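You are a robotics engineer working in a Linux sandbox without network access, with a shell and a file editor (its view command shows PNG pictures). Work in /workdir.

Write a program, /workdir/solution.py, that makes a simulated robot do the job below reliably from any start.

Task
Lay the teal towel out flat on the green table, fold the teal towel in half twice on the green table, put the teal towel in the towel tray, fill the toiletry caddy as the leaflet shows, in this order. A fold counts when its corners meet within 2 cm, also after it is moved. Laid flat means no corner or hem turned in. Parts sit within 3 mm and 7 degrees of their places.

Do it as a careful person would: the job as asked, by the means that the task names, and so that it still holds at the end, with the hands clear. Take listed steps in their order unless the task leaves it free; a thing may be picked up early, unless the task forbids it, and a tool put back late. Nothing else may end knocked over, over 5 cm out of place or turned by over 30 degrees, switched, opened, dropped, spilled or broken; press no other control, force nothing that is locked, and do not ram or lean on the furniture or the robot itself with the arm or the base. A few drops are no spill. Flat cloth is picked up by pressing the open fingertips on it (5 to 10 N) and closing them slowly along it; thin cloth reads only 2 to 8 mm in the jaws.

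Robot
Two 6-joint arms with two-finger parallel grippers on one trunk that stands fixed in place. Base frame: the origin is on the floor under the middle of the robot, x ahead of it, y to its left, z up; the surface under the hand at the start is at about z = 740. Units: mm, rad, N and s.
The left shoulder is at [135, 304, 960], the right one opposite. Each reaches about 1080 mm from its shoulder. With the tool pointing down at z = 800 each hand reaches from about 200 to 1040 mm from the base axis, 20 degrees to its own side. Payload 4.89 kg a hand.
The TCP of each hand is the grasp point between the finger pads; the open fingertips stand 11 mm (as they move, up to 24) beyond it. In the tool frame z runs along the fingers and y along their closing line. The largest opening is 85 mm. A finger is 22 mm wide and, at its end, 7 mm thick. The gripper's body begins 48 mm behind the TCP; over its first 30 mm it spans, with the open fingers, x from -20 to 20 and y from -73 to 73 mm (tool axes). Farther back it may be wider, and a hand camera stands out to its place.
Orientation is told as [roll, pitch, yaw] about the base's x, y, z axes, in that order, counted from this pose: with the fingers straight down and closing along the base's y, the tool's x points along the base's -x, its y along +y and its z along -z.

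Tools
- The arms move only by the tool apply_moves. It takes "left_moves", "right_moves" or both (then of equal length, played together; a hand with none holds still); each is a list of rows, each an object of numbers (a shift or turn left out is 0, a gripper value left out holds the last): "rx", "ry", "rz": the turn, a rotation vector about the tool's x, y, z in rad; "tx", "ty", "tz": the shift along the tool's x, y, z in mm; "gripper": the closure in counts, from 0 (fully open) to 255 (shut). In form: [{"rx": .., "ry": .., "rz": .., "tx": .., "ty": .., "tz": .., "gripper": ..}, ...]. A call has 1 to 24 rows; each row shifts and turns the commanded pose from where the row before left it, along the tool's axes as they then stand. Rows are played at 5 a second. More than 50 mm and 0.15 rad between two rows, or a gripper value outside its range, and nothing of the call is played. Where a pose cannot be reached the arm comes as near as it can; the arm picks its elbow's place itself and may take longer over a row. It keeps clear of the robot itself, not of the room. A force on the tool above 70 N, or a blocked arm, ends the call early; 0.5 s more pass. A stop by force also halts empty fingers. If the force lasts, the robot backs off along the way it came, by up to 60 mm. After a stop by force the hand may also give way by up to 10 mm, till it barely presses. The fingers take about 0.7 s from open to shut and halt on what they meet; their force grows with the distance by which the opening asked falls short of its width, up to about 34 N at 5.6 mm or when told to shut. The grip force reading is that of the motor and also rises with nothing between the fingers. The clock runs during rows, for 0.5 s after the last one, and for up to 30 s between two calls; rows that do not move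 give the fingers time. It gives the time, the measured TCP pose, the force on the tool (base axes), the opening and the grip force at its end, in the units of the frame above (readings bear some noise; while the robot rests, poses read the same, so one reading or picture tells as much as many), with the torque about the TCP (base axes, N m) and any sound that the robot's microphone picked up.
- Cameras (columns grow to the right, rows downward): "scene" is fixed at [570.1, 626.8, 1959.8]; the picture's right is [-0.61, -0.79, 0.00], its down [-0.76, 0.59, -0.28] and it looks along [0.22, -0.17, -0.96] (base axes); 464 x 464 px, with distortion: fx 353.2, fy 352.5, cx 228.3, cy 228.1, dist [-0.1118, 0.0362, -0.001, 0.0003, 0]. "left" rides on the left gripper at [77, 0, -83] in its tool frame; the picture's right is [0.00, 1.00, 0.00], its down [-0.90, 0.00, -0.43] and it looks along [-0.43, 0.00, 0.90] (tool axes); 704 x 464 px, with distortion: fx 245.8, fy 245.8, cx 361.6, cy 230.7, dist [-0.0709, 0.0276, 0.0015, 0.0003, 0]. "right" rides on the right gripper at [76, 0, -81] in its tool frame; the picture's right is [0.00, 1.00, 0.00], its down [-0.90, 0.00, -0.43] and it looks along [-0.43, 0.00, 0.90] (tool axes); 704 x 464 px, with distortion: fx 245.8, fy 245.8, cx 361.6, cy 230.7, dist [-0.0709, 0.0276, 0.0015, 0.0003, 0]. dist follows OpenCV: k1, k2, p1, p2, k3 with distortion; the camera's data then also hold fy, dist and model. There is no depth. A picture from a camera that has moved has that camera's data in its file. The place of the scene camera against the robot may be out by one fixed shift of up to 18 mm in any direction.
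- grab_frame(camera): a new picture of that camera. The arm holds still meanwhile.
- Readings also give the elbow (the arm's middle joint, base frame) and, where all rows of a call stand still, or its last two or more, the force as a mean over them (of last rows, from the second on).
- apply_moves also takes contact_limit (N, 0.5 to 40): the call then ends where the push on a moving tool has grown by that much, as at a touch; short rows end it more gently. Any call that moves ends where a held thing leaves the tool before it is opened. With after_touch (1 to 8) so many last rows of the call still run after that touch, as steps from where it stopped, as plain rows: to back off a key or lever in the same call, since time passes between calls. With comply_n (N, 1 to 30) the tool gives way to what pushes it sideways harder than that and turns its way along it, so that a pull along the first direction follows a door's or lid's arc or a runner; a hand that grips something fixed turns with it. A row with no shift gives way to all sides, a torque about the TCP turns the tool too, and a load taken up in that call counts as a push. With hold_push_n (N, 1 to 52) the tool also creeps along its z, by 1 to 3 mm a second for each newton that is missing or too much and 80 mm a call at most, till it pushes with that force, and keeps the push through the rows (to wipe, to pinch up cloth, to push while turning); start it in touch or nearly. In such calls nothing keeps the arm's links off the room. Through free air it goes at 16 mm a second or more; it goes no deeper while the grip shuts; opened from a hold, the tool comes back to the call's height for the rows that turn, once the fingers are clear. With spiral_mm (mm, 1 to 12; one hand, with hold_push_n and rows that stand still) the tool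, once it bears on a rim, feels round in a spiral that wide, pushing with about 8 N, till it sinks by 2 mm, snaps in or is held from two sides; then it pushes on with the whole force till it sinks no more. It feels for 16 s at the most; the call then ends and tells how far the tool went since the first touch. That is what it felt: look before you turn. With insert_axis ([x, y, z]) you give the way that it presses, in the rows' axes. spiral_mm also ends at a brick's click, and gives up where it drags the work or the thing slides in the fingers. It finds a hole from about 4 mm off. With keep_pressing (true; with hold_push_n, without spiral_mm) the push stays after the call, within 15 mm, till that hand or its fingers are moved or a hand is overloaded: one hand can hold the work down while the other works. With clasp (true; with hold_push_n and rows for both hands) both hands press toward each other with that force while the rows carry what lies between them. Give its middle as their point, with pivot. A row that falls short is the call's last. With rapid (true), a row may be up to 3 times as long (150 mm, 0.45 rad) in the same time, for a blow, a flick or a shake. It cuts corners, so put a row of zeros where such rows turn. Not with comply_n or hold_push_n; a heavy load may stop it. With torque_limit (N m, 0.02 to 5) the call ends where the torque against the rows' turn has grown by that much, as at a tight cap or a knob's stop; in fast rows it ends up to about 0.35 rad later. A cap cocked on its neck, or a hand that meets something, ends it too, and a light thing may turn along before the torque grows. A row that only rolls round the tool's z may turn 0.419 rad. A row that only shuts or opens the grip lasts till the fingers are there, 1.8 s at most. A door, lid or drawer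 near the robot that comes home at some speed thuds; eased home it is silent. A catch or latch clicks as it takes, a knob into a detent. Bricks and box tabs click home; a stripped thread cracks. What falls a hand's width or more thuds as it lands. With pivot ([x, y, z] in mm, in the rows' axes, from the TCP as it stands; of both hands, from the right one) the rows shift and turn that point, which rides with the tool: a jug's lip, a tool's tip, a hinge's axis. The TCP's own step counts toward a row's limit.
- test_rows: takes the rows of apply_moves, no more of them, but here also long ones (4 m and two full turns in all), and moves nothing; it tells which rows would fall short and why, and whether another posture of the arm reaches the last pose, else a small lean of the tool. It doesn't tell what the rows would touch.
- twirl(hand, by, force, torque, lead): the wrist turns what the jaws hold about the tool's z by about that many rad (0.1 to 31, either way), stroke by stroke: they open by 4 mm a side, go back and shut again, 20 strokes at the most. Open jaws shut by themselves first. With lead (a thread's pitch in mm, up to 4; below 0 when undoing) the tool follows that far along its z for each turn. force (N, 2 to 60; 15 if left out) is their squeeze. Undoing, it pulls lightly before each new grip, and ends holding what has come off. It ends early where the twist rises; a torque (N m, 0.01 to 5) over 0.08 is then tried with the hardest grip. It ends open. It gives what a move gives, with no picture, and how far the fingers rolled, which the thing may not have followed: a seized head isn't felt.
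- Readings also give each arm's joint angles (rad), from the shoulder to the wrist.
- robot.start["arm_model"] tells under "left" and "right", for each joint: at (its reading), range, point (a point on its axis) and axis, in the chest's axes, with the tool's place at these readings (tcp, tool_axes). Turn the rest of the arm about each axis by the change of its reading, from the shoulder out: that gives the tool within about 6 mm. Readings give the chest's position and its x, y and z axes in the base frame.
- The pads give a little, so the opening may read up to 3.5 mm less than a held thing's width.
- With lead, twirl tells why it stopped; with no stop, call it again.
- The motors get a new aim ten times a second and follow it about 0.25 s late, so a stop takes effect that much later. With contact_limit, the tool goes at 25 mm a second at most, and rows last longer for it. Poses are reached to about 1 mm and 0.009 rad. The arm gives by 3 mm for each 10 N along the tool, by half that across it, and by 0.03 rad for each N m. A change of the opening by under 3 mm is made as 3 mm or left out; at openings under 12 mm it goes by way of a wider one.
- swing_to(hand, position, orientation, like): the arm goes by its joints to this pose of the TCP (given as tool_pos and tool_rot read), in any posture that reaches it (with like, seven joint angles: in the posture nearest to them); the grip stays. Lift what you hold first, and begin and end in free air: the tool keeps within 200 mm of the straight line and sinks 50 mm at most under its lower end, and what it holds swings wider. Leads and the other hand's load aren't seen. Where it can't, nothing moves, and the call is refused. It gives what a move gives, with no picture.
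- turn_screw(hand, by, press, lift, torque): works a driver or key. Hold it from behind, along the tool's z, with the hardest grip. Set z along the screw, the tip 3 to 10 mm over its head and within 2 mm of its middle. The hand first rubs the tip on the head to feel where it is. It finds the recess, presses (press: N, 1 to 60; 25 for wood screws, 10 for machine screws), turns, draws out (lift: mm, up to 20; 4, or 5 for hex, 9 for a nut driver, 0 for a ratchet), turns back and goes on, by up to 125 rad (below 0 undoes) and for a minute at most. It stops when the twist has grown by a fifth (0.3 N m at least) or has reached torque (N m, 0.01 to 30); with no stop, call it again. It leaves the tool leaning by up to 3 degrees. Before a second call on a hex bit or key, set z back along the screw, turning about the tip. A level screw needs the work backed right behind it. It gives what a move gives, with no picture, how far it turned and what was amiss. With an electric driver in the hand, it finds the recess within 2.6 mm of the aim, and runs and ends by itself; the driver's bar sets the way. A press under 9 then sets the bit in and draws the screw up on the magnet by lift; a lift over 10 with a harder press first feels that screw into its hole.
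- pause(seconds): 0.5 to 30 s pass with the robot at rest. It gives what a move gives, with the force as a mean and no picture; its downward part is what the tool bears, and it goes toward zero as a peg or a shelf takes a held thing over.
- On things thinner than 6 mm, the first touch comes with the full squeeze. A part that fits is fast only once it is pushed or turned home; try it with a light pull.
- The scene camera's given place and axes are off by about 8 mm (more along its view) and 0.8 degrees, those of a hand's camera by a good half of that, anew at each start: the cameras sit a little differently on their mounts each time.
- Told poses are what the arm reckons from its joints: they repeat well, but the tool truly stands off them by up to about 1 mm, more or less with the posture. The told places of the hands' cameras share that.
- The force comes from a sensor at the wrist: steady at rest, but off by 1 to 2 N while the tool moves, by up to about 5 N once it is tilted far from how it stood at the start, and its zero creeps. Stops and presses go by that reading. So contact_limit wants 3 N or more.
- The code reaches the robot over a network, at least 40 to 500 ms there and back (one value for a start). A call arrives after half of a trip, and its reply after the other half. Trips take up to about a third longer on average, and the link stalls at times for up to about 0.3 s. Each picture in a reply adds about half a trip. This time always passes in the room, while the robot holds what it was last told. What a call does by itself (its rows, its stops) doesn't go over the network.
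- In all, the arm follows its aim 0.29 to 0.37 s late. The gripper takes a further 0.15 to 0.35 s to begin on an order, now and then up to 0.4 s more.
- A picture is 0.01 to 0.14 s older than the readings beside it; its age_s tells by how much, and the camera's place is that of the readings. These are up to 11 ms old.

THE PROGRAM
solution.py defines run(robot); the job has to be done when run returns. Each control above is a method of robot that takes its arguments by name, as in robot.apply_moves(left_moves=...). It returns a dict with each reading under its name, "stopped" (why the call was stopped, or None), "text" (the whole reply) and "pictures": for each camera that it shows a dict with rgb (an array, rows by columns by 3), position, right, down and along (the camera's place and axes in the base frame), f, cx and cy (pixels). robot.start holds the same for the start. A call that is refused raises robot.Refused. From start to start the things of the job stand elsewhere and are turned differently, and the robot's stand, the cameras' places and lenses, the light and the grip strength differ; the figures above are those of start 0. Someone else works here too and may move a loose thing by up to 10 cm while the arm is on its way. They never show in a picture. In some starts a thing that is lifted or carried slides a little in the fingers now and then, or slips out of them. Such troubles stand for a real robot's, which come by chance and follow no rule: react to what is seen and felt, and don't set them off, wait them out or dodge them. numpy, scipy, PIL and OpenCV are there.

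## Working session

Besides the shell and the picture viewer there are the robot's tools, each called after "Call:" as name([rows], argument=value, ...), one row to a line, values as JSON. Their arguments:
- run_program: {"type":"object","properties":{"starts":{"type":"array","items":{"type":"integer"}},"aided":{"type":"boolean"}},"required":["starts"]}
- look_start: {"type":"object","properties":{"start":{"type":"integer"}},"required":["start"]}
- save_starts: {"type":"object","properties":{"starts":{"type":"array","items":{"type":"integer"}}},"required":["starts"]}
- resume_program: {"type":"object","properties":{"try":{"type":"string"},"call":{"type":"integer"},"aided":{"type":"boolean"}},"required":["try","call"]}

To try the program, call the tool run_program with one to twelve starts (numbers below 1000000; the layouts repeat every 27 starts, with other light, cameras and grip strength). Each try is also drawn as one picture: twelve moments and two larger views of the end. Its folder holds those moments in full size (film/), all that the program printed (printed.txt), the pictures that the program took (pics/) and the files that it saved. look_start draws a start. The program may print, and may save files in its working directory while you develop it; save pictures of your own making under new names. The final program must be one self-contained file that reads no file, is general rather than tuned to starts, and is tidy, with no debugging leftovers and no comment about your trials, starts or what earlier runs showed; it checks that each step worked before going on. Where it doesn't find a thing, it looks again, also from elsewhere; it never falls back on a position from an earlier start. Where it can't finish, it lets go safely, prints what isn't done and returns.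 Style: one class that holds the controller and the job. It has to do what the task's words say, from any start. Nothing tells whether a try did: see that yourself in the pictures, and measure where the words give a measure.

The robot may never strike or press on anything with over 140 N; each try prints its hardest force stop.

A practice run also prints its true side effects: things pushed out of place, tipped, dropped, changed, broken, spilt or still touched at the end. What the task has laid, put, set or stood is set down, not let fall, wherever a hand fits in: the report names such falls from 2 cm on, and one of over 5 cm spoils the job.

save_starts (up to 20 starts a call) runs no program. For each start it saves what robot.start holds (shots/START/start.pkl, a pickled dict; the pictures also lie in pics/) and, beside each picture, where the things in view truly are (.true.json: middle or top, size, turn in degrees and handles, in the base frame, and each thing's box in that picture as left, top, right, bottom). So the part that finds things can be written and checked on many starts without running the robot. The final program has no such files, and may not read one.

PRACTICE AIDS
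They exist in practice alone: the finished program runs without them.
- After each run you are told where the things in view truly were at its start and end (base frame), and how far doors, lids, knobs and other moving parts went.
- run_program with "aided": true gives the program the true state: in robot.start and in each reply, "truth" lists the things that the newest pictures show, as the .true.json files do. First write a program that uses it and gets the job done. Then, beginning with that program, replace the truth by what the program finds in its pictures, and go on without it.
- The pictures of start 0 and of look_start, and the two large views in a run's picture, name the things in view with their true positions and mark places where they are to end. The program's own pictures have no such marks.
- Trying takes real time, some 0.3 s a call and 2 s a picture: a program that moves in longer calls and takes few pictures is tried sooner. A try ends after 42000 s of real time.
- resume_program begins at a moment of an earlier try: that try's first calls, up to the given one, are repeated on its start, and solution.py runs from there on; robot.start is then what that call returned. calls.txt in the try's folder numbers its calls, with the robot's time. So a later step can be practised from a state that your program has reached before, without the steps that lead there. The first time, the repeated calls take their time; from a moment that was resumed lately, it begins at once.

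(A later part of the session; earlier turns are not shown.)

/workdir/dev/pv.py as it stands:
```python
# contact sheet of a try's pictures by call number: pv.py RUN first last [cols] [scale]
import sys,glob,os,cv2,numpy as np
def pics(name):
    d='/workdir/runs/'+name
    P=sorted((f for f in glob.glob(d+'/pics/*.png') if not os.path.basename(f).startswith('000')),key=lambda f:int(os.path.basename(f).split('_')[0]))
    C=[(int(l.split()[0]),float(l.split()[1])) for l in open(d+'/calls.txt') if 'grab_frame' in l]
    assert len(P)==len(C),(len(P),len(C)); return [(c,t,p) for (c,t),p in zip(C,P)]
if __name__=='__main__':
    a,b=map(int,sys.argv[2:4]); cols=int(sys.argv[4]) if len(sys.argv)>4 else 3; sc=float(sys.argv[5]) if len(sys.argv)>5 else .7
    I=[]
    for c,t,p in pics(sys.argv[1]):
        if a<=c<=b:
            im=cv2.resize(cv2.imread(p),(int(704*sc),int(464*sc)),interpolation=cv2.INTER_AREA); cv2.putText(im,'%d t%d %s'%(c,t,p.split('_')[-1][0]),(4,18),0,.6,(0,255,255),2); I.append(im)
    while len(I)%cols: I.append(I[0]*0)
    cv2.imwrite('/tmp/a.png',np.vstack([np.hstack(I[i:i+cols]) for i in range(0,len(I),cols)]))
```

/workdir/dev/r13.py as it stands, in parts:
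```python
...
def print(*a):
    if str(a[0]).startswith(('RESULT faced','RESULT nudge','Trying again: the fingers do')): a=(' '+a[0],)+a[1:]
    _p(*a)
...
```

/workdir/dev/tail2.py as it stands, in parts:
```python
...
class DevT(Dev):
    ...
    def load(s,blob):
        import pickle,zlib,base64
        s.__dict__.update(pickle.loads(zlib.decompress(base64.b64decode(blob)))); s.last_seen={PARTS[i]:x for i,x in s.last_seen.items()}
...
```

View /tmp/a.png

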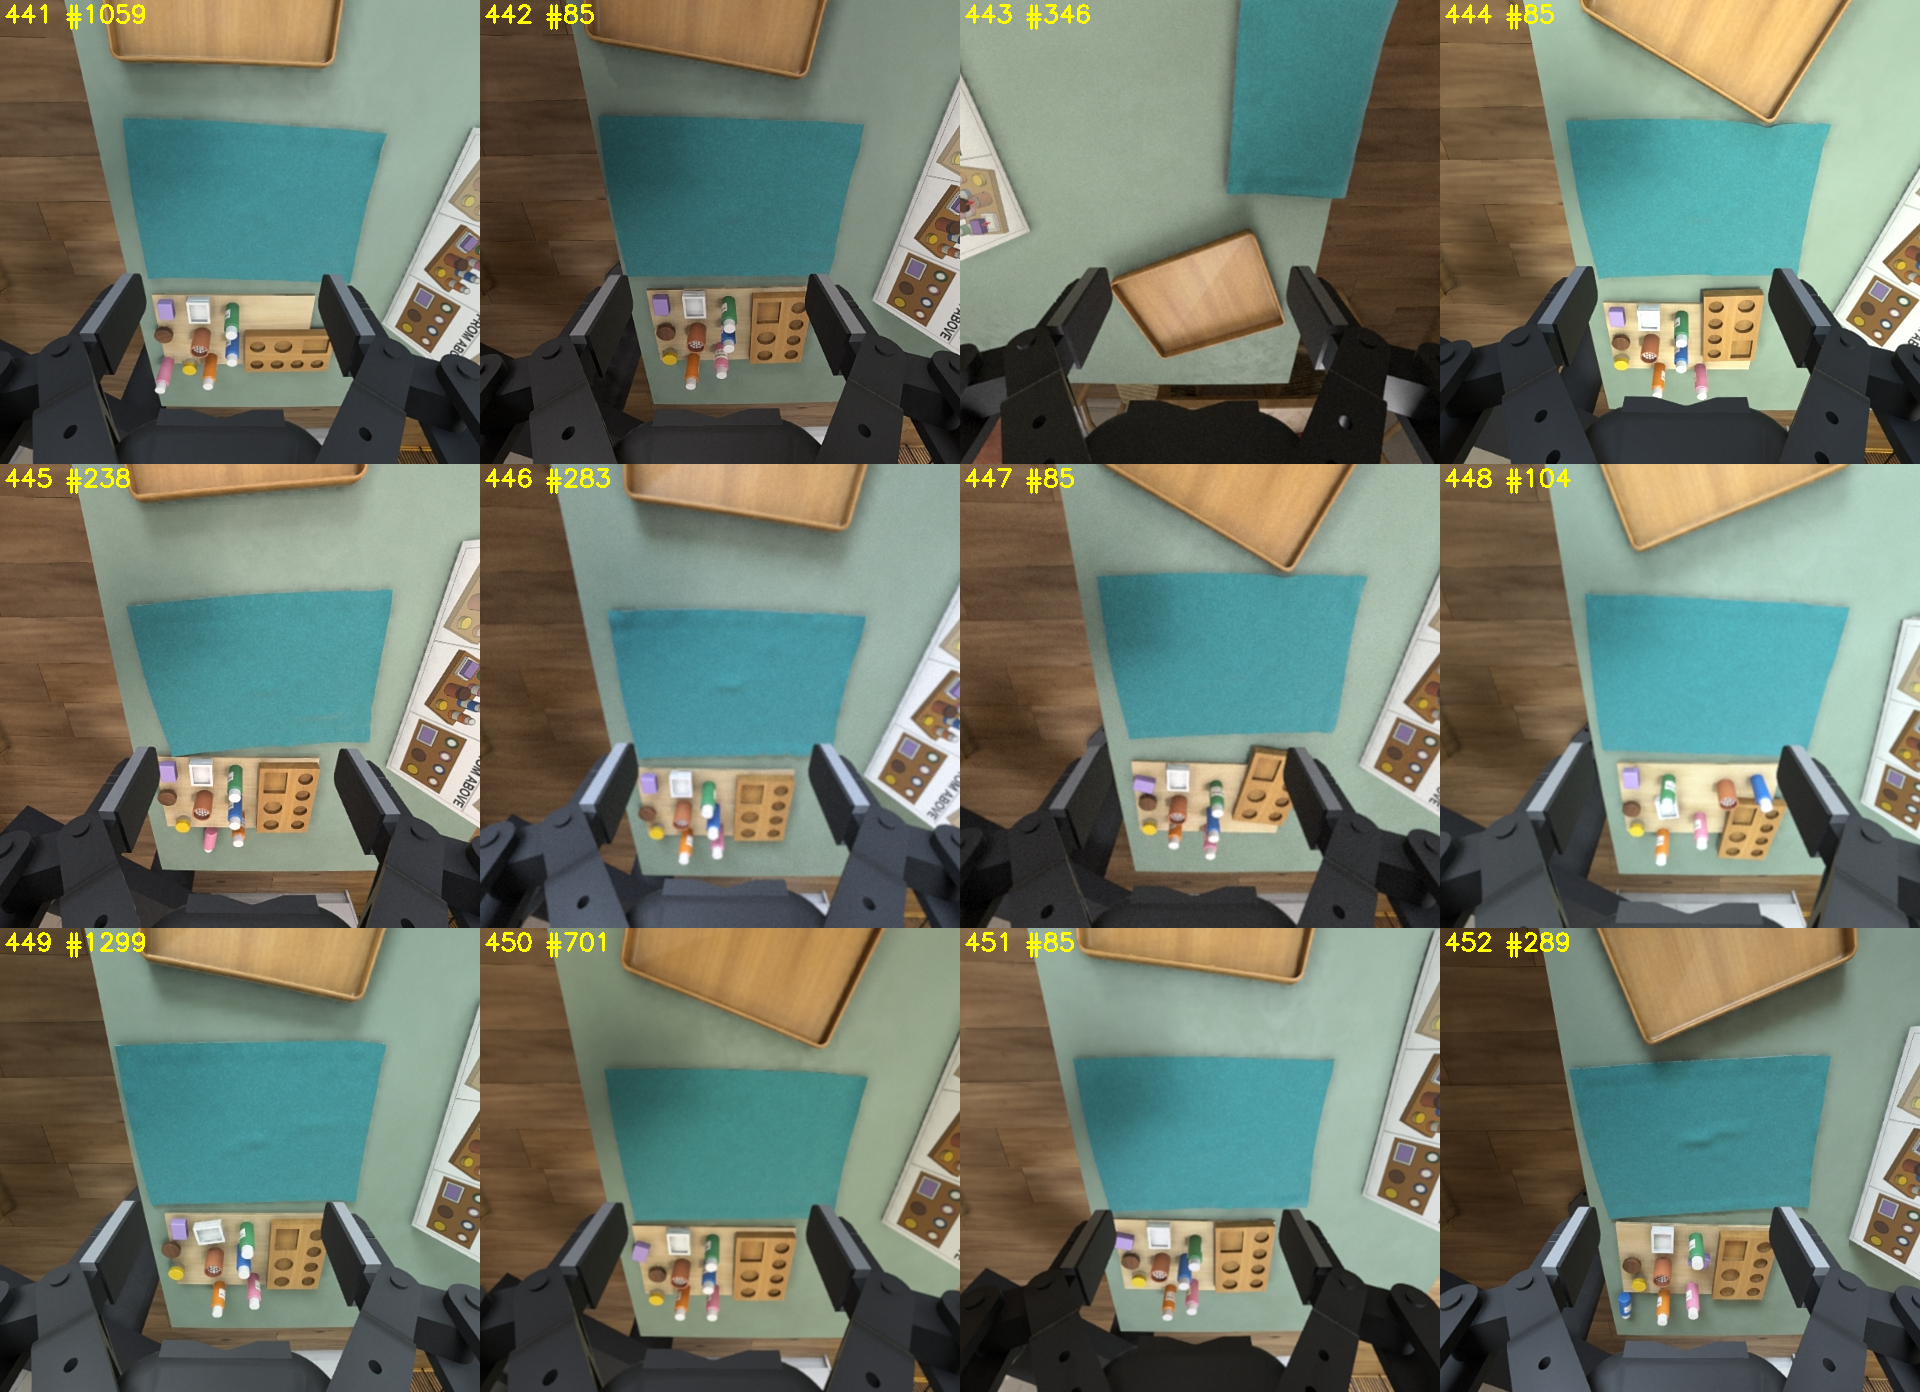

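View /tmp/b.png

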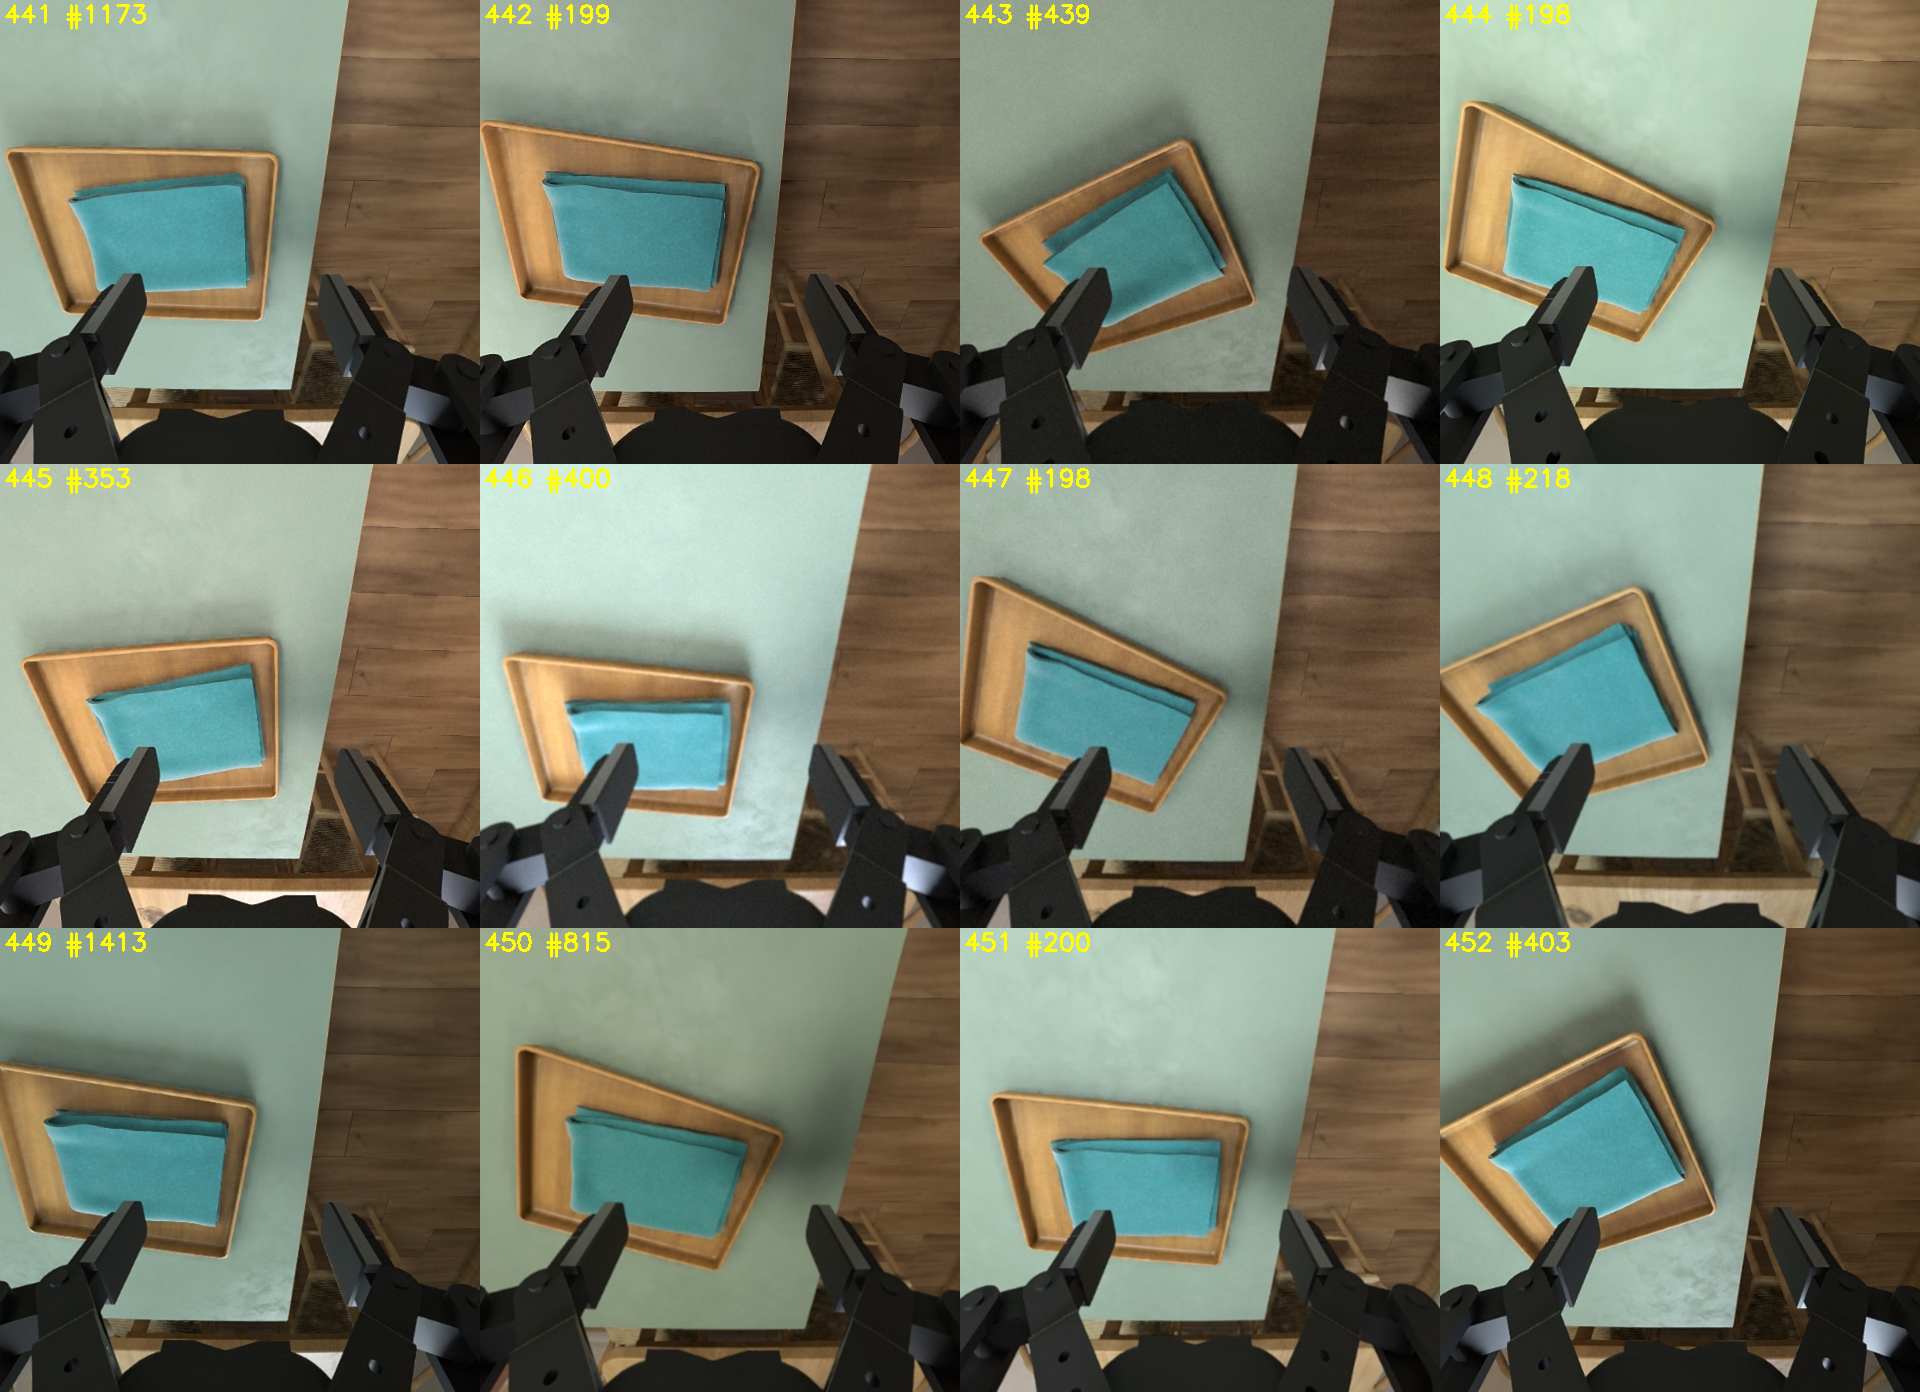

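View /tmp/c.png

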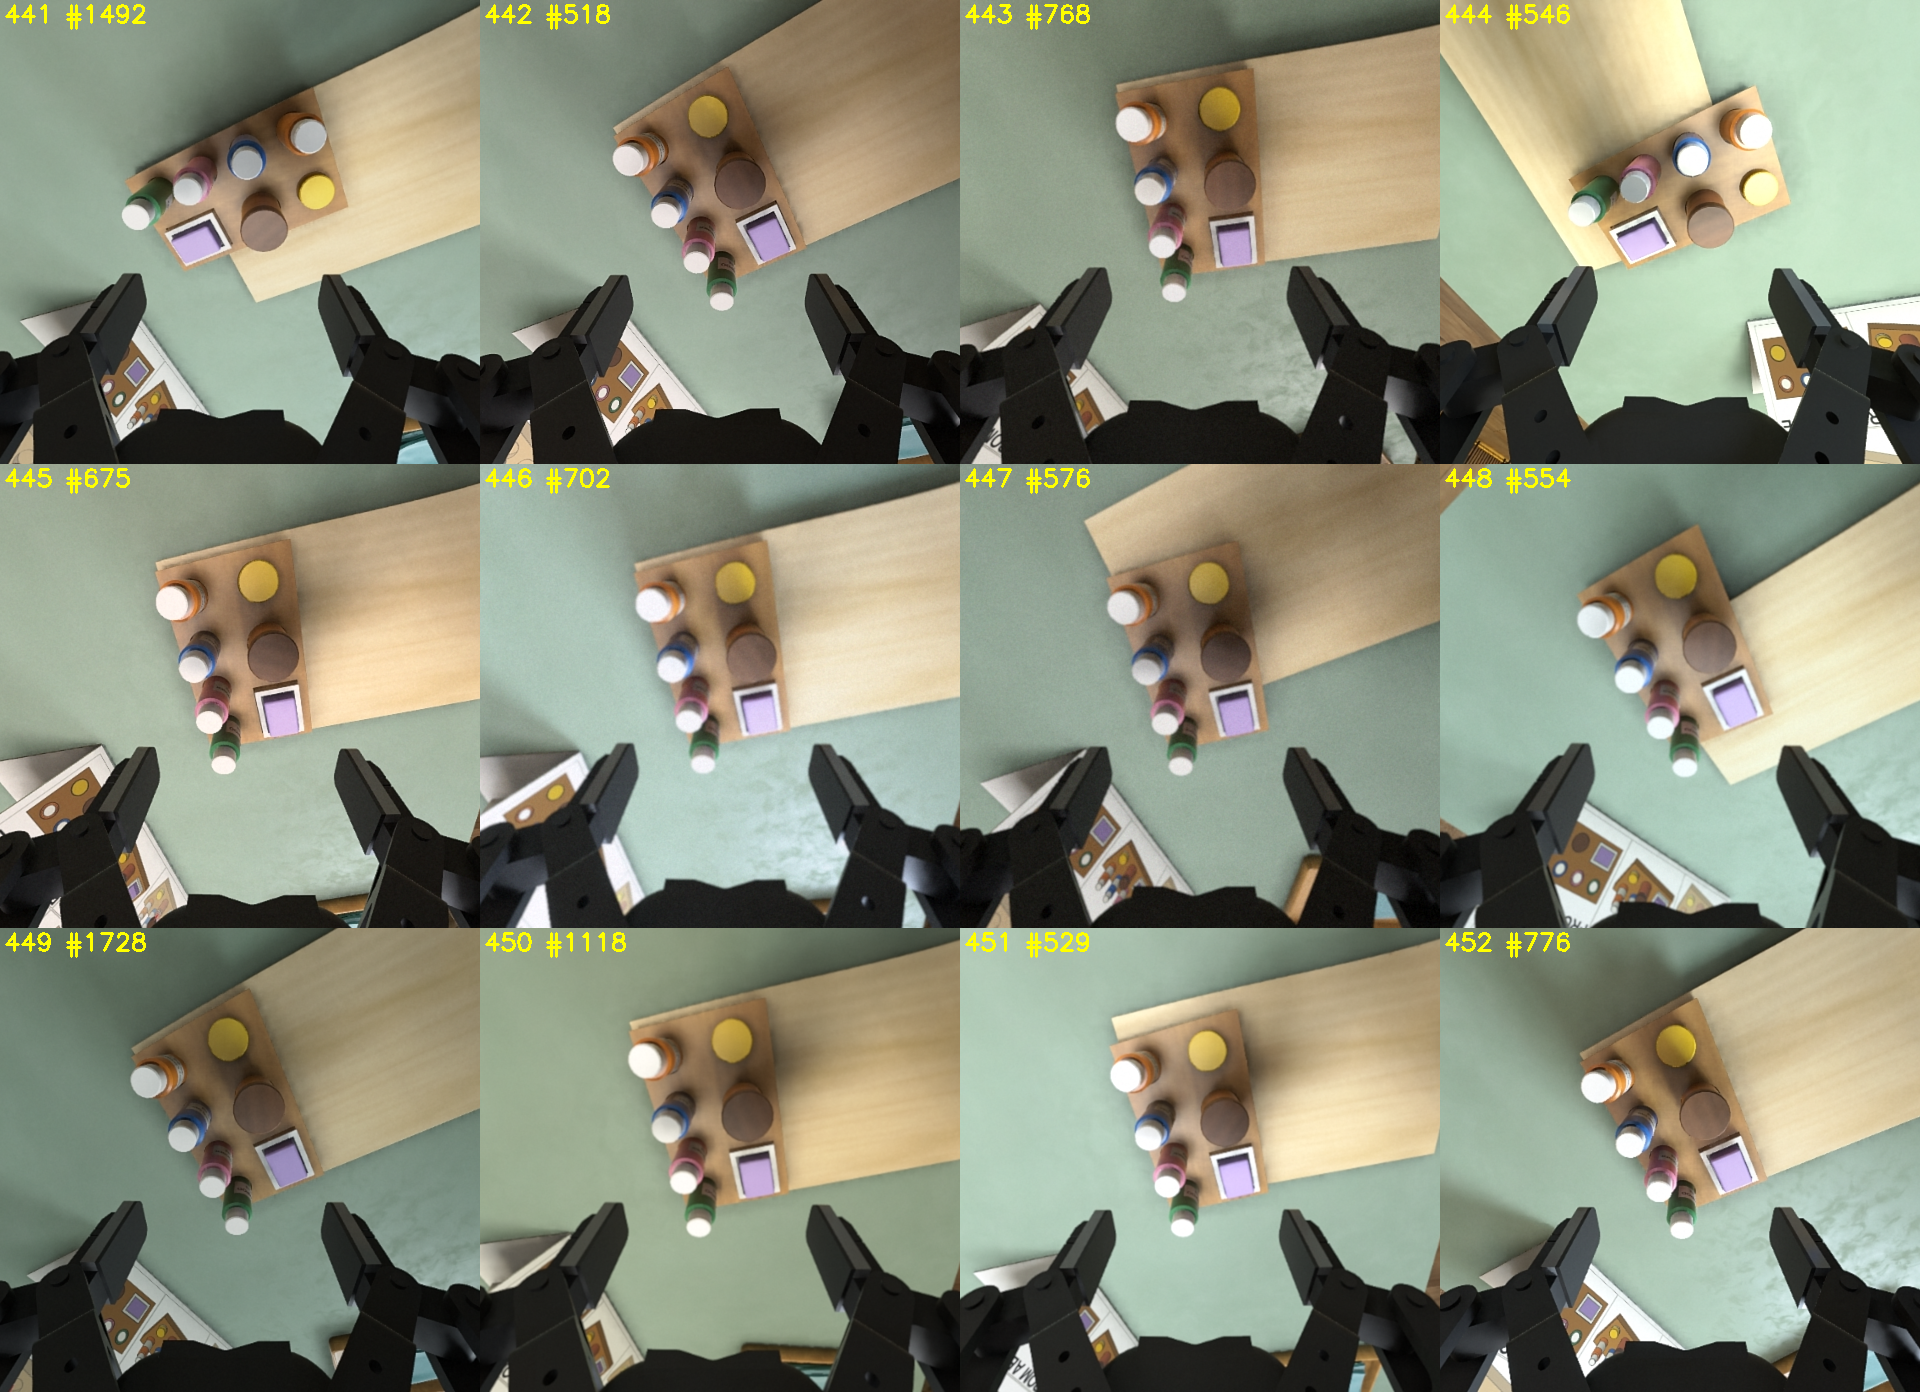

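```bash
cd /workdir; cat dev/flatsheet.py; ls runs | tail -15; d=$(ls -d runs/069*443); ls $d; cat $d/printed.txt | head -60; ls $d/pics | head -150 | grep png | tr '\n' ' '
```

```text
import sys,json,glob; sys.path.insert(0,'/workdir/dev')
from pv import *
def sheet(I,f,cols=4):
    while len(I)%cols: I.append(I[0]*0)
    cv2.imwrite(f,np.vstack([np.hstack(I[i:i+cols]) for i in range(0,len(I),cols)]))
A=[];B=[];C=[]
for d in sorted(glob.glob('/workdir/runs/%s_start*'%sys.argv[1])):
    n=os.path.basename(d); P=pics(n); J=[json.load(open(p[:-3]+'json')) for c,t,p in P]
    z=np.array([j['position'][2] for j in J]); side=np.flatnonzero(z<800)[-1]
    flat=max(i for i in range(side) if 1140<z[i]<1190)
    print(n,'flat call',P[flat][:2],'side',P[side][:2],[(P[i][0],int(P[i][1]),int(z[i])) for i in range(side+1,side+10)])
    for L,i in ((A,flat),(B,side+6),(C,len(P)-2)):
        im=cv2.imread(P[i][2])[:,120:600].copy(); cv2.putText(im,'%s #%d'%(n[-3:],P[i][0]),(4,22),0,.8,(0,255,255),2); L.append(im)
sheet(A,'/tmp/a.png'); sheet(B,'/tmp/b.png'); sheet(C,'/tmp/c.png')
066_start53
067_start44
068_start41
069_start441
069_start442
069_start443
069_start444
069_start445
069_start446
069_start447
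069_start448
069_start449
069_start450
069_start451
069_start452
calls.txt
film
film.png
pics
printed.txt
solution.py
Folding again: the corners lie 21 mm apart.
Trying again: the fingers caught only one layer.
000_left.png 000_right.png 000_scene.png 003_scene.png 005_right.png 008_right.png 010_right.png 013_right.png 016_right.png 018_right.png 022_left.png 025_left.png 027_left.png 030_left.png 033_left.png 035_left.png 038_left.png 041_left.png 043_left.png 046_left.png 048_left.png 051_left.png 053_left.png 067_right.png 069_right.png 085_left.png 087_left.png 098_left.png 107_left.png 109_left.png 111_left.png 121_left.png 123_left.png 131_left.png 134_left.png 143_left.png 145_left.png 163_left.png 166_left.png 176_left.png 178_left.png 180_left.png 182_left.png 184_left.png 186_left.png 189_left.png 191_left.png 193_left.png 195_left.png 197_left.png 199_left.png 211_right.png 213_right.png 230_left.png 233_left.png 242_right.png 244_right.png 261_left.png 263_left.png 272_right.png 274_right.png 292_left.png 294_left.png 303_right.png 305_right.png 318_left.png 320_left.png 329_left.png 337_left.png 339_left.png 341_left.png 350_left.png 352_left.png 359_left.png 361_left.png 
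```

```bash
cd /workdir; cat dev/judge.py | head -80; cat src/35_job.py
```

```text
import sys,re,glob,os,numpy as np, itertools
def parse(line):
    d={}
    for item in line.split(': ',1)[1].split('; '):
        m=re.match(r'(.*?) (?:middle|top|inside top) \[(.*?)\]',item); t=re.search(r'turned (\S+) deg',item)
        d[m.group(1)]=np.r_[np.array(m.group(2).split(','),float),float(t.group(1)) if t else 0]
        c=re.search(r'corners (\[\[.*?\]\])',item)
        if c: d['corners']=np.array(eval(c.group(1)))
    return d
PL={'shampoo bottle':(-72,35,797,360),'conditioner bottle':(-24,35,797,360),'shower gel bottle':(24,35,797,360),'body lotion bottle':(72,35,797,360),'soap dish':(-60,-27,769,180),'lavender soap':(-60,-27,781,180),'cotton bud pot':(14,-27,784,0),'pot lid':(14,-27,810,0),'lip balm tin':(72,-27,770,0)}
def rot(p,a): a=np.radians(a); return np.asarray(p,float)@np.array([[np.cos(a),np.sin(a)],[-np.sin(a),np.cos(a)]])
def judge(name,d):
    c=d['corners']; k=d['toiletry caddy']
    pairs=[(0,1),(2,3),(1,2),(0,3),(0,2),(1,3)]
    g2=[np.linalg.norm((c[a]-c[b])[:2]) for a,b in pairs]; g3=[np.linalg.norm(c[a]-c[b]) for a,b in pairs]
    off=[np.linalg.norm(rot(d[n][:2]-k[:2],-k[3])-p[:2]) for n,p in PL.items()]; dz=[d[n][2]-p[2] for n,p in PL.items()]
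    yaw=[abs((d[n][3]-k[3]+p[3]/2)%p[3]-p[3]/2) for n,p in PL.items() if p[3]]
    t=d['towel tray']
    print(name,'2D',np.round(g2).astype(int),'3D',np.round(g3).astype(int),'z',(c[:,2]-746).astype(int),'| off %.1f dz %.0f yaw %.0f'%(max(off),max(np.abs(dz)),max(yaw)),'| tray',np.abs(rot(c[:,:2]-t[:2],-t[3])).max(0).round())
if __name__=='__main__':
    for run in sys.argv[1:]:
        for f in sorted(glob.glob('/workdir/runs/%s_start*'%run)):
            for g in glob.glob(f+'/*.txt'):
                L=[l for l in open(g).read().split('\n') if l.startswith('truly, at the end')]
                if L: judge(os.path.basename(f),parse(L[0])); break

    # ------------------------------------------------------------ the towel's part of the job

    def lies_in_tray(self, shape):
        tray = self.find_tray()
        return tray is not None and outside(turned(shape.line - tray[:2], -tray[2]), TRAY_INSIDE).max() < 6

    def do_towel(self, rounds=100):
        """Look at the towel and take the step that its state calls for, till it lies folded in the tray.

        A poor fold is made anew; each time, the next one is judged a little less strictly.
        """
        folds = lays = mishaps = refolds = 0
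        for _ in range(rounds):
            slack = 6 + min(refolds, 7)
            shape = self.see_towel(*self.towel_view)
            self.towel_view = WHOLE_LANE
            stowed = folds == 2 and shape.line[:, 0].max() > 200
            if folds and not self.is_folded(shape, folds, slack + 10 * stowed):
                shape = self.see_towel(shape.line.mean(0), 330, 2 * folds + stowed)
                if not self.is_folded(shape, folds, slack + 10 * stowed):
                    print(f'Folding again: the outline after fold {folds} is not neat.')
                    folds, refolds = 0, refolds + 1
                    continue
            gap = self.corner_gap(shape) if folds == 2 and not stowed else 0
            if gap > 16 + slack / 4:
                print(f'Folding again: the corners lie {gap:.0f} mm apart.' if gap < math.inf else 'Folding again: a corner is hidden.')
                folds, refolds = 0, refolds + 1
            if stowed and self.lies_in_tray(shape):
                return
            end = self.free_end(shape)
            if stowed or mishaps > 2:
                folds, end = 0, None
            try:
                if folds == 2:
                    self.towel_view = self.put_in_tray(shape), 300, 5
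                elif folds == 1:
                    self.towel_view, folds = (self.fold_along(shape), 260, 4), 2
                elif end and self.is_flat(shape):
                    self.towel_view, folds, lays = (self.fold_across(end), 330, 2), 1, 0
                elif end and lays < 3:
                    lays += 1
                    self.spread(self.take_end(*end))
                else:
                    lays = 0
                    self.open_out(shape, mishaps)
                mishaps = 0
            except RuntimeError as mishap:
                print(f'Trying again: {mishap}.')
                mishaps += 1
                self.put_down()
        raise RuntimeError('the towel does not lie folded in its tray')
```

```bash
cd /workdir; cat dev/pv.py; cat > /tmp/s443.py <<'E'
import sys,json; sys.path.insert(0,'/workdir/dev')
from pv import *
P=pics('069_start443')
I=[]
for c,t,p in P:
    if 200<=c<=420:
        j=json.load(open(p[:-3]+'json'))
        print(c,t,p[-14:],np.round(j['position']))
        im=cv2.resize(cv2.imread(p),None,fx=.55,fy=.55); cv2.putText(im,'#%d %s'%(c,p[-14:]),(4,18),0,.6,(0,255,255),2); I.append(im)
while len(I)%5: I.append(I[0]*0)
cv2.imwrite('/tmp/d.png',np.vstack([np.hstack(I[i:i+5]) for i in range(0,len(I),5)]))
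E
python3 /tmp/s443.py
```

```text
# contact sheet of a try's pictures by call number: pv.py RUN first last [cols] [scale]
import sys,glob,os,cv2,numpy as np
def pics(name):
    d='/workdir/runs/'+name
    P=sorted((f for f in glob.glob(d+'/pics/*.png') if not os.path.basename(f).startswith('000')),key=lambda f:int(os.path.basename(f).split('_')[0]))
    C=[(int(l.split()[0]),float(l.split()[1])) for l in open(d+'/calls.txt') if 'grab_frame' in l]
    assert len(P)==len(C),(len(P),len(C)); return [(c,t,p) for (c,t),p in zip(C,P)]
if __name__=='__main__':
    a,b=map(int,sys.argv[2:4]); cols=int(sys.argv[4]) if len(sys.argv)>4 else 3; sc=float(sys.argv[5]) if len(sys.argv)>5 else .7
    I=[]
    for c,t,p in pics(sys.argv[1]):
        if a<=c<=b:
            im=cv2.resize(cv2.imread(p),(int(704*sc),int(464*sc)),interpolation=cv2.INTER_AREA); cv2.putText(im,'%d t%d %s'%(c,t,p.split('_')[-1][0]),(4,18),0,.6,(0,255,255),2); I.append(im)
    while len(I)%cols: I.append(I[0]*0)
    cv2.imwrite('/tmp/a.png',np.vstack([np.hstack(I[i:i+cols]) for i in range(0,len(I),cols)]))
203 509.0 /242_right.png [ 530.   78. 1132.]
205 511.9 /244_right.png [ 422.  162. 1132.]
221 554.2 s/261_left.png [ 713.  342. 1151.]
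223 556.5 s/263_left.png [ 811.  442. 1149.]
231 583.8 /272_right.png [ 530.   77. 1132.]
233 586.7 /274_right.png [ 421.  162. 1132.]
249 628.2 s/292_left.png [ 712.  342. 1151.]
251 630.5 s/294_left.png [ 810.  442. 1150.]
259 662.4 /303_right.png [ 530.   78. 1132.]
261 665.3 /305_right.png [ 422.  161. 1133.]
273 698.6 s/318_left.png [ 620.  426. 1034.]
275 700.5 s/320_left.png [ 676.  482. 1032.]
284 731.3 s/329_left.png [927. 578. 950.]
291 746.3 s/337_left.png [ 828.  460. 1150.]
293 748.6 s/339_left.png [ 928.  558. 1150.]
295 752.8 s/341_left.png [803. 690. 976.]
303 778.5 s/350_left.png [931. 572. 950.]
305 782.0 s/352_left.png [ 940.  558. 1011.]
312 797.5 s/359_left.png [ 697.  494. 1061.]
314 799.8 s/361_left.png [ 797.  594. 1062.]
322 819.7 s/370_left.png [ 547.  409. 1003.]
324 821.6 s/372_left.png [ 588.  452. 1003.]
344 865.0 s/393_left.png [ 711.  342. 1150.]
346 867.3 s/395_left.png [ 810.  441. 1150.]
353 881.9 s/402_left.png [ 547.  412. 1004.]
355 883.8 s/404_left.png [ 588.  455. 1003.]
371 922.4 s/421_left.png [701. 590. 921.]
373 925.3 s/423_left.png [713. 669. 863.]
382 943.3 s/432_left.png [694. 474. 994.]
384 945.6 s/434_left.png [793. 571. 993.]
387 953.8 s/437_left.png [572. 575. 749.]
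389 955.9 s/439_left.png [621. 624. 750.]
391 958.6 s/441_left.png [648. 651. 749.]
393 961.3 s/443_left.png [666. 672. 750.]
395 964.0 s/446_left.png [687. 691. 750.]
397 966.6 s/448_left.png [712. 716. 748.]
399 968.7 s/450_left.png [763. 766. 750.]
401 972.1 s/452_left.png [773. 701. 779.]
403 974.1 s/454_left.png [697. 711. 781.]
405 978.0 s/456_left.png [635. 665. 780.]
408 984.7 s/459_left.png [ 844.  568. 1111.]
410 986.6 s/461_left.png [ 828.  625. 1112.]
417 1001.7 s/468_left.png [609. 564. 973.]
419 1003.6 s/470_left.png [651. 607. 973.]
```

View /tmp/d.png

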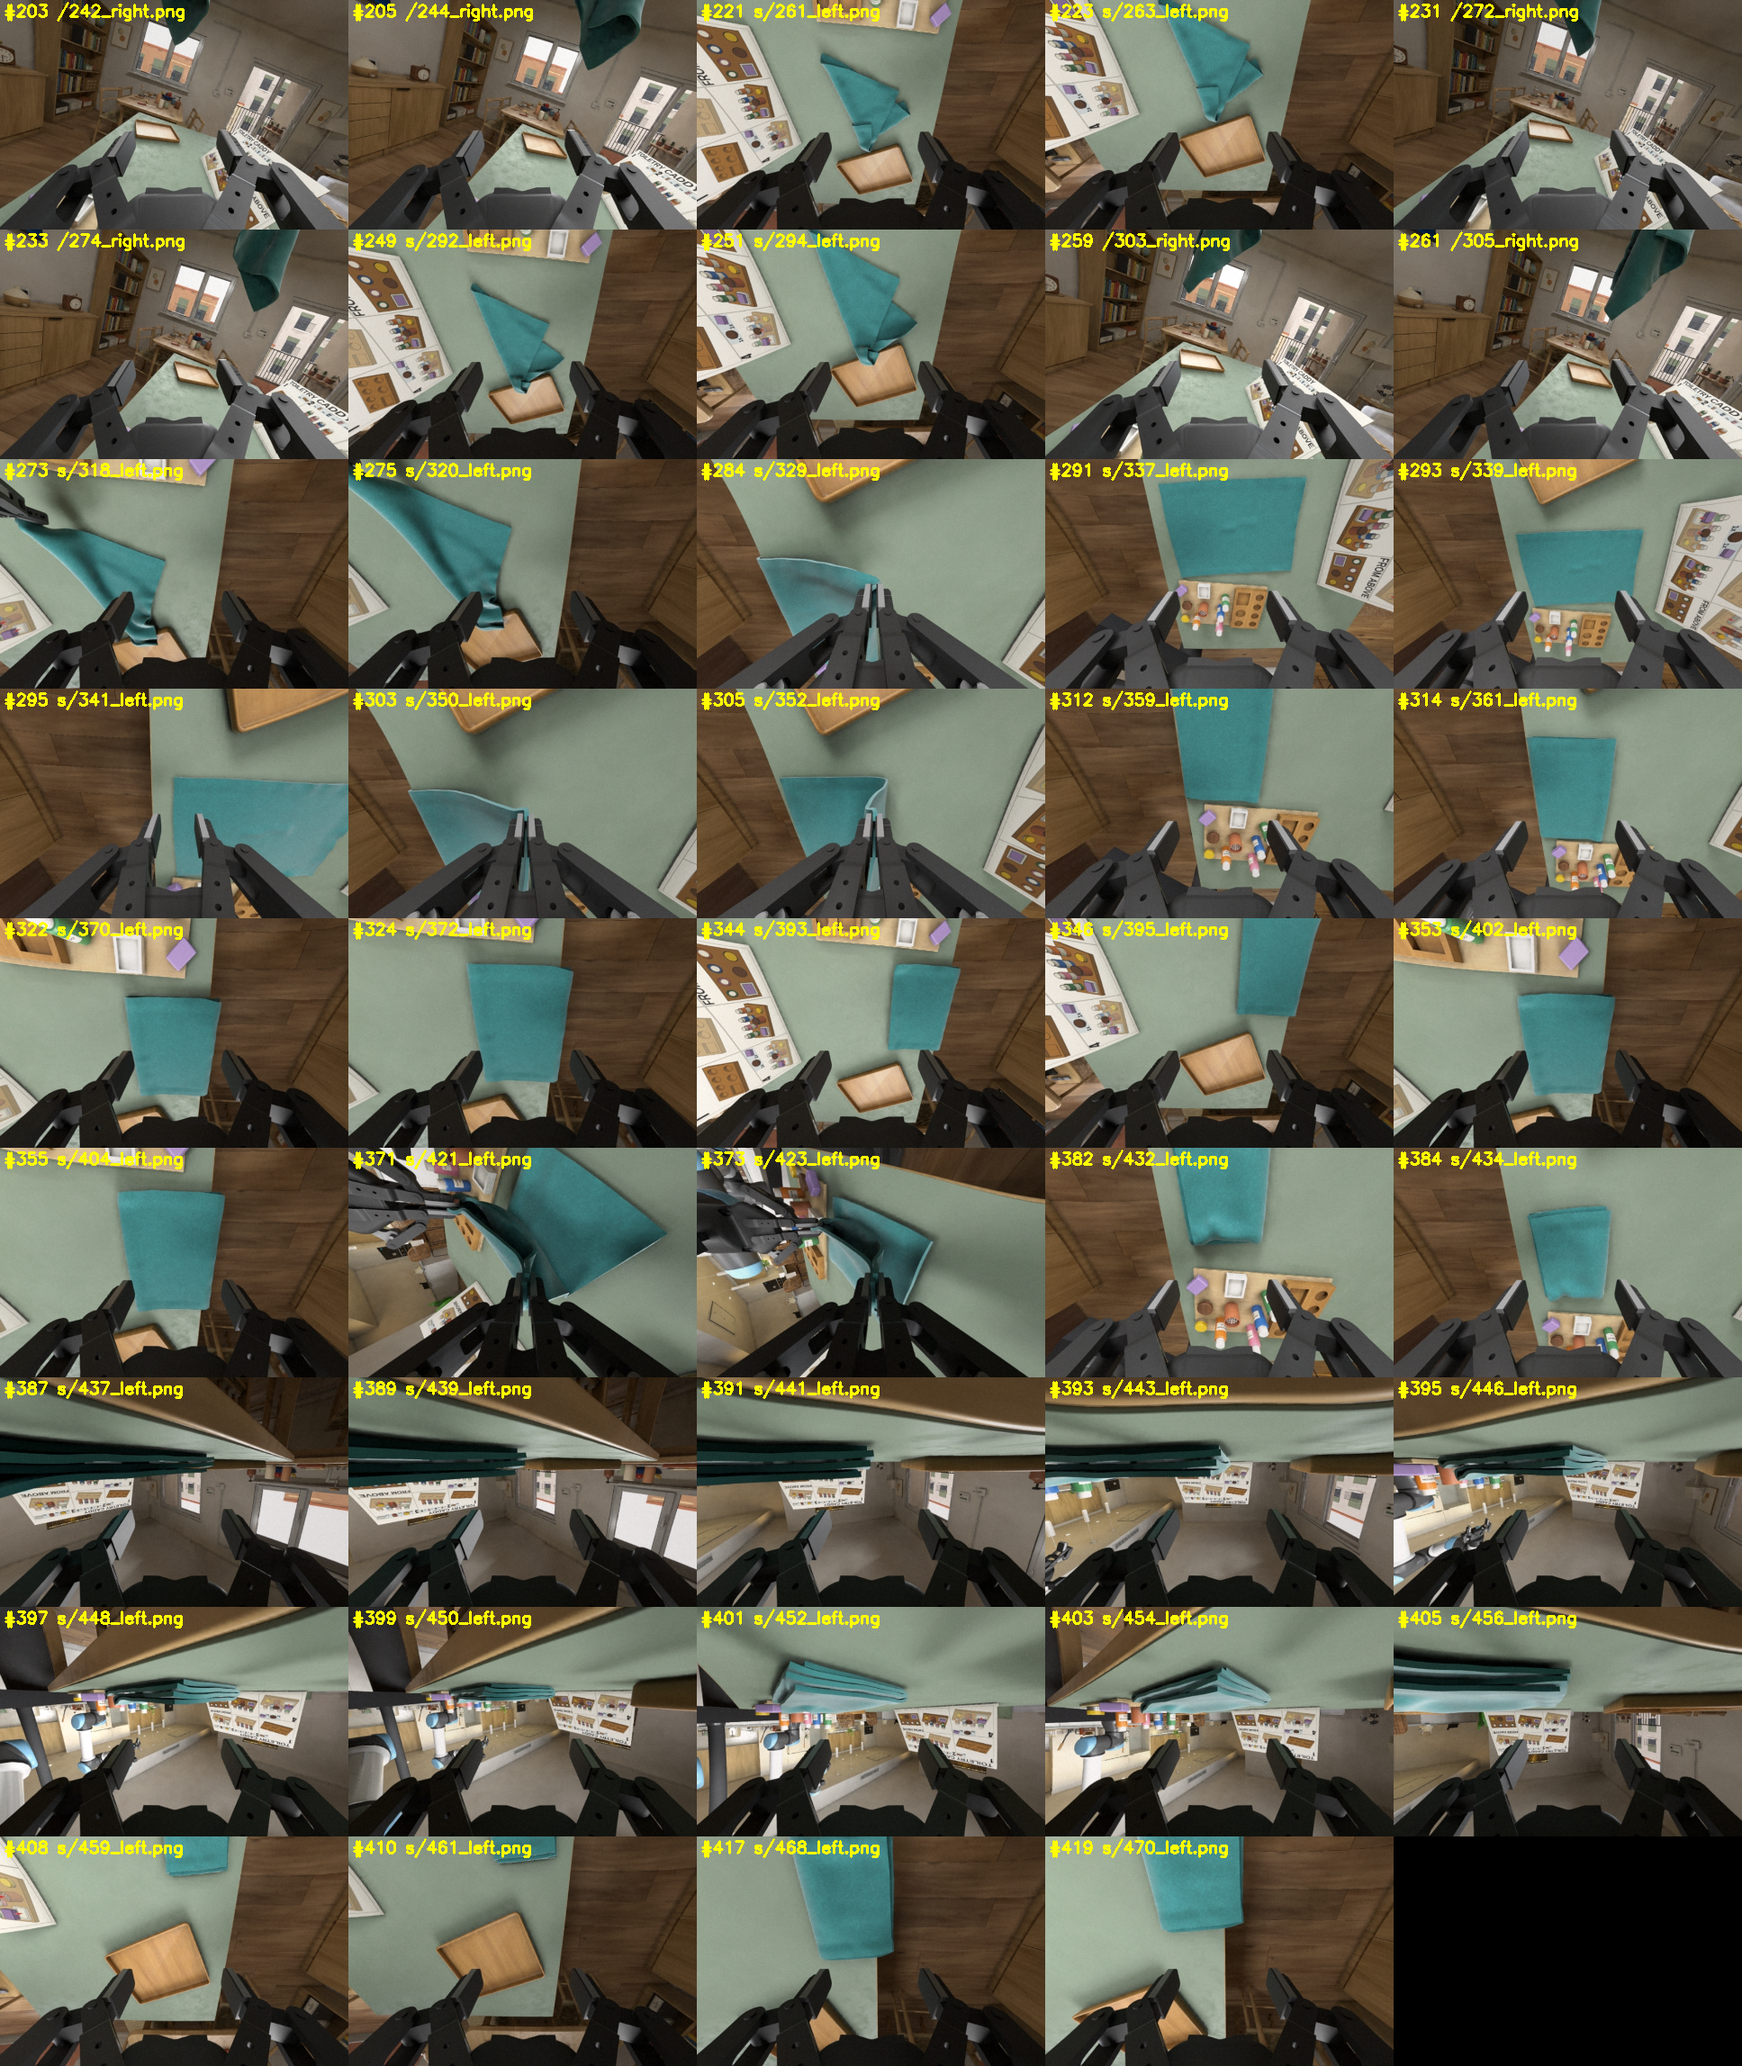

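```bash
cd /workdir; for d in runs/069_start*; do cmp -s $d/solution.py solution.py && echo "== $d same" || echo "== $d DIFFERS"; sort $d/printed.txt | uniq -c; done; python3 -m py_compile solution.py && echo compiles; grep -nE "open\(|imread|imwrite|pickle|truth|np\.load|np\.save|TODO|debug" solution.py; grep -nE "^(class|import|from) " solution.py
```

```text
== runs/069_start441 same
      1 Folding again: the corners lie 33 mm apart.
      1 Folding again: the outline after fold 2 is not neat.
      1 Trying again: the fingers did not catch the towel.
      4 Trying again: the towel slipped from the fingers.
== runs/069_start442 same
== runs/069_start443 same
      1 Folding again: the corners lie 21 mm apart.
      1 Trying again: the fingers caught only one layer.
== runs/069_start444 same
== runs/069_start445 same
      1 Folding again: the corners lie 24 mm apart.
== runs/069_start446 same
      1 Folding again: the corners lie 27 mm apart.
== runs/069_start447 same
      1 Trying again: the conditioner slipped from the fingers.
      1 Trying again: the shampoo slipped from the fingers.
== runs/069_start448 same
== runs/069_start449 same
      1 Folding again: the corners lie 18 mm apart.
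      1 Folding again: the corners lie 19 mm apart.
      1 Folding again: the corners lie 21 mm apart.
      1 Folding again: the corners lie 22 mm apart.
      1 Trying again: the fingers did not catch the towel.
      5 Trying again: the towel slipped from the fingers.
== runs/069_start450 same
      1 Folding again: a corner is hidden.
      1 Folding again: the corners lie 21 mm apart.
      2 Trying again: the fingers caught only one layer.
== runs/069_start451 same
      1 Trying again: the shower gel slipped from the fingers.
== runs/069_start452 same
      1 Folding again: the corners lie 20 mm apart.
      1 Trying again: the soap dish slipped from the fingers.
compiles
6:import itertools
7:import math
8:from collections import namedtuple
10:import cv2
11:import numpy as np
12:from scipy import ndimage, optimize
13:from scipy.spatial.transform import Rotation
381:class Housekeeper:
```

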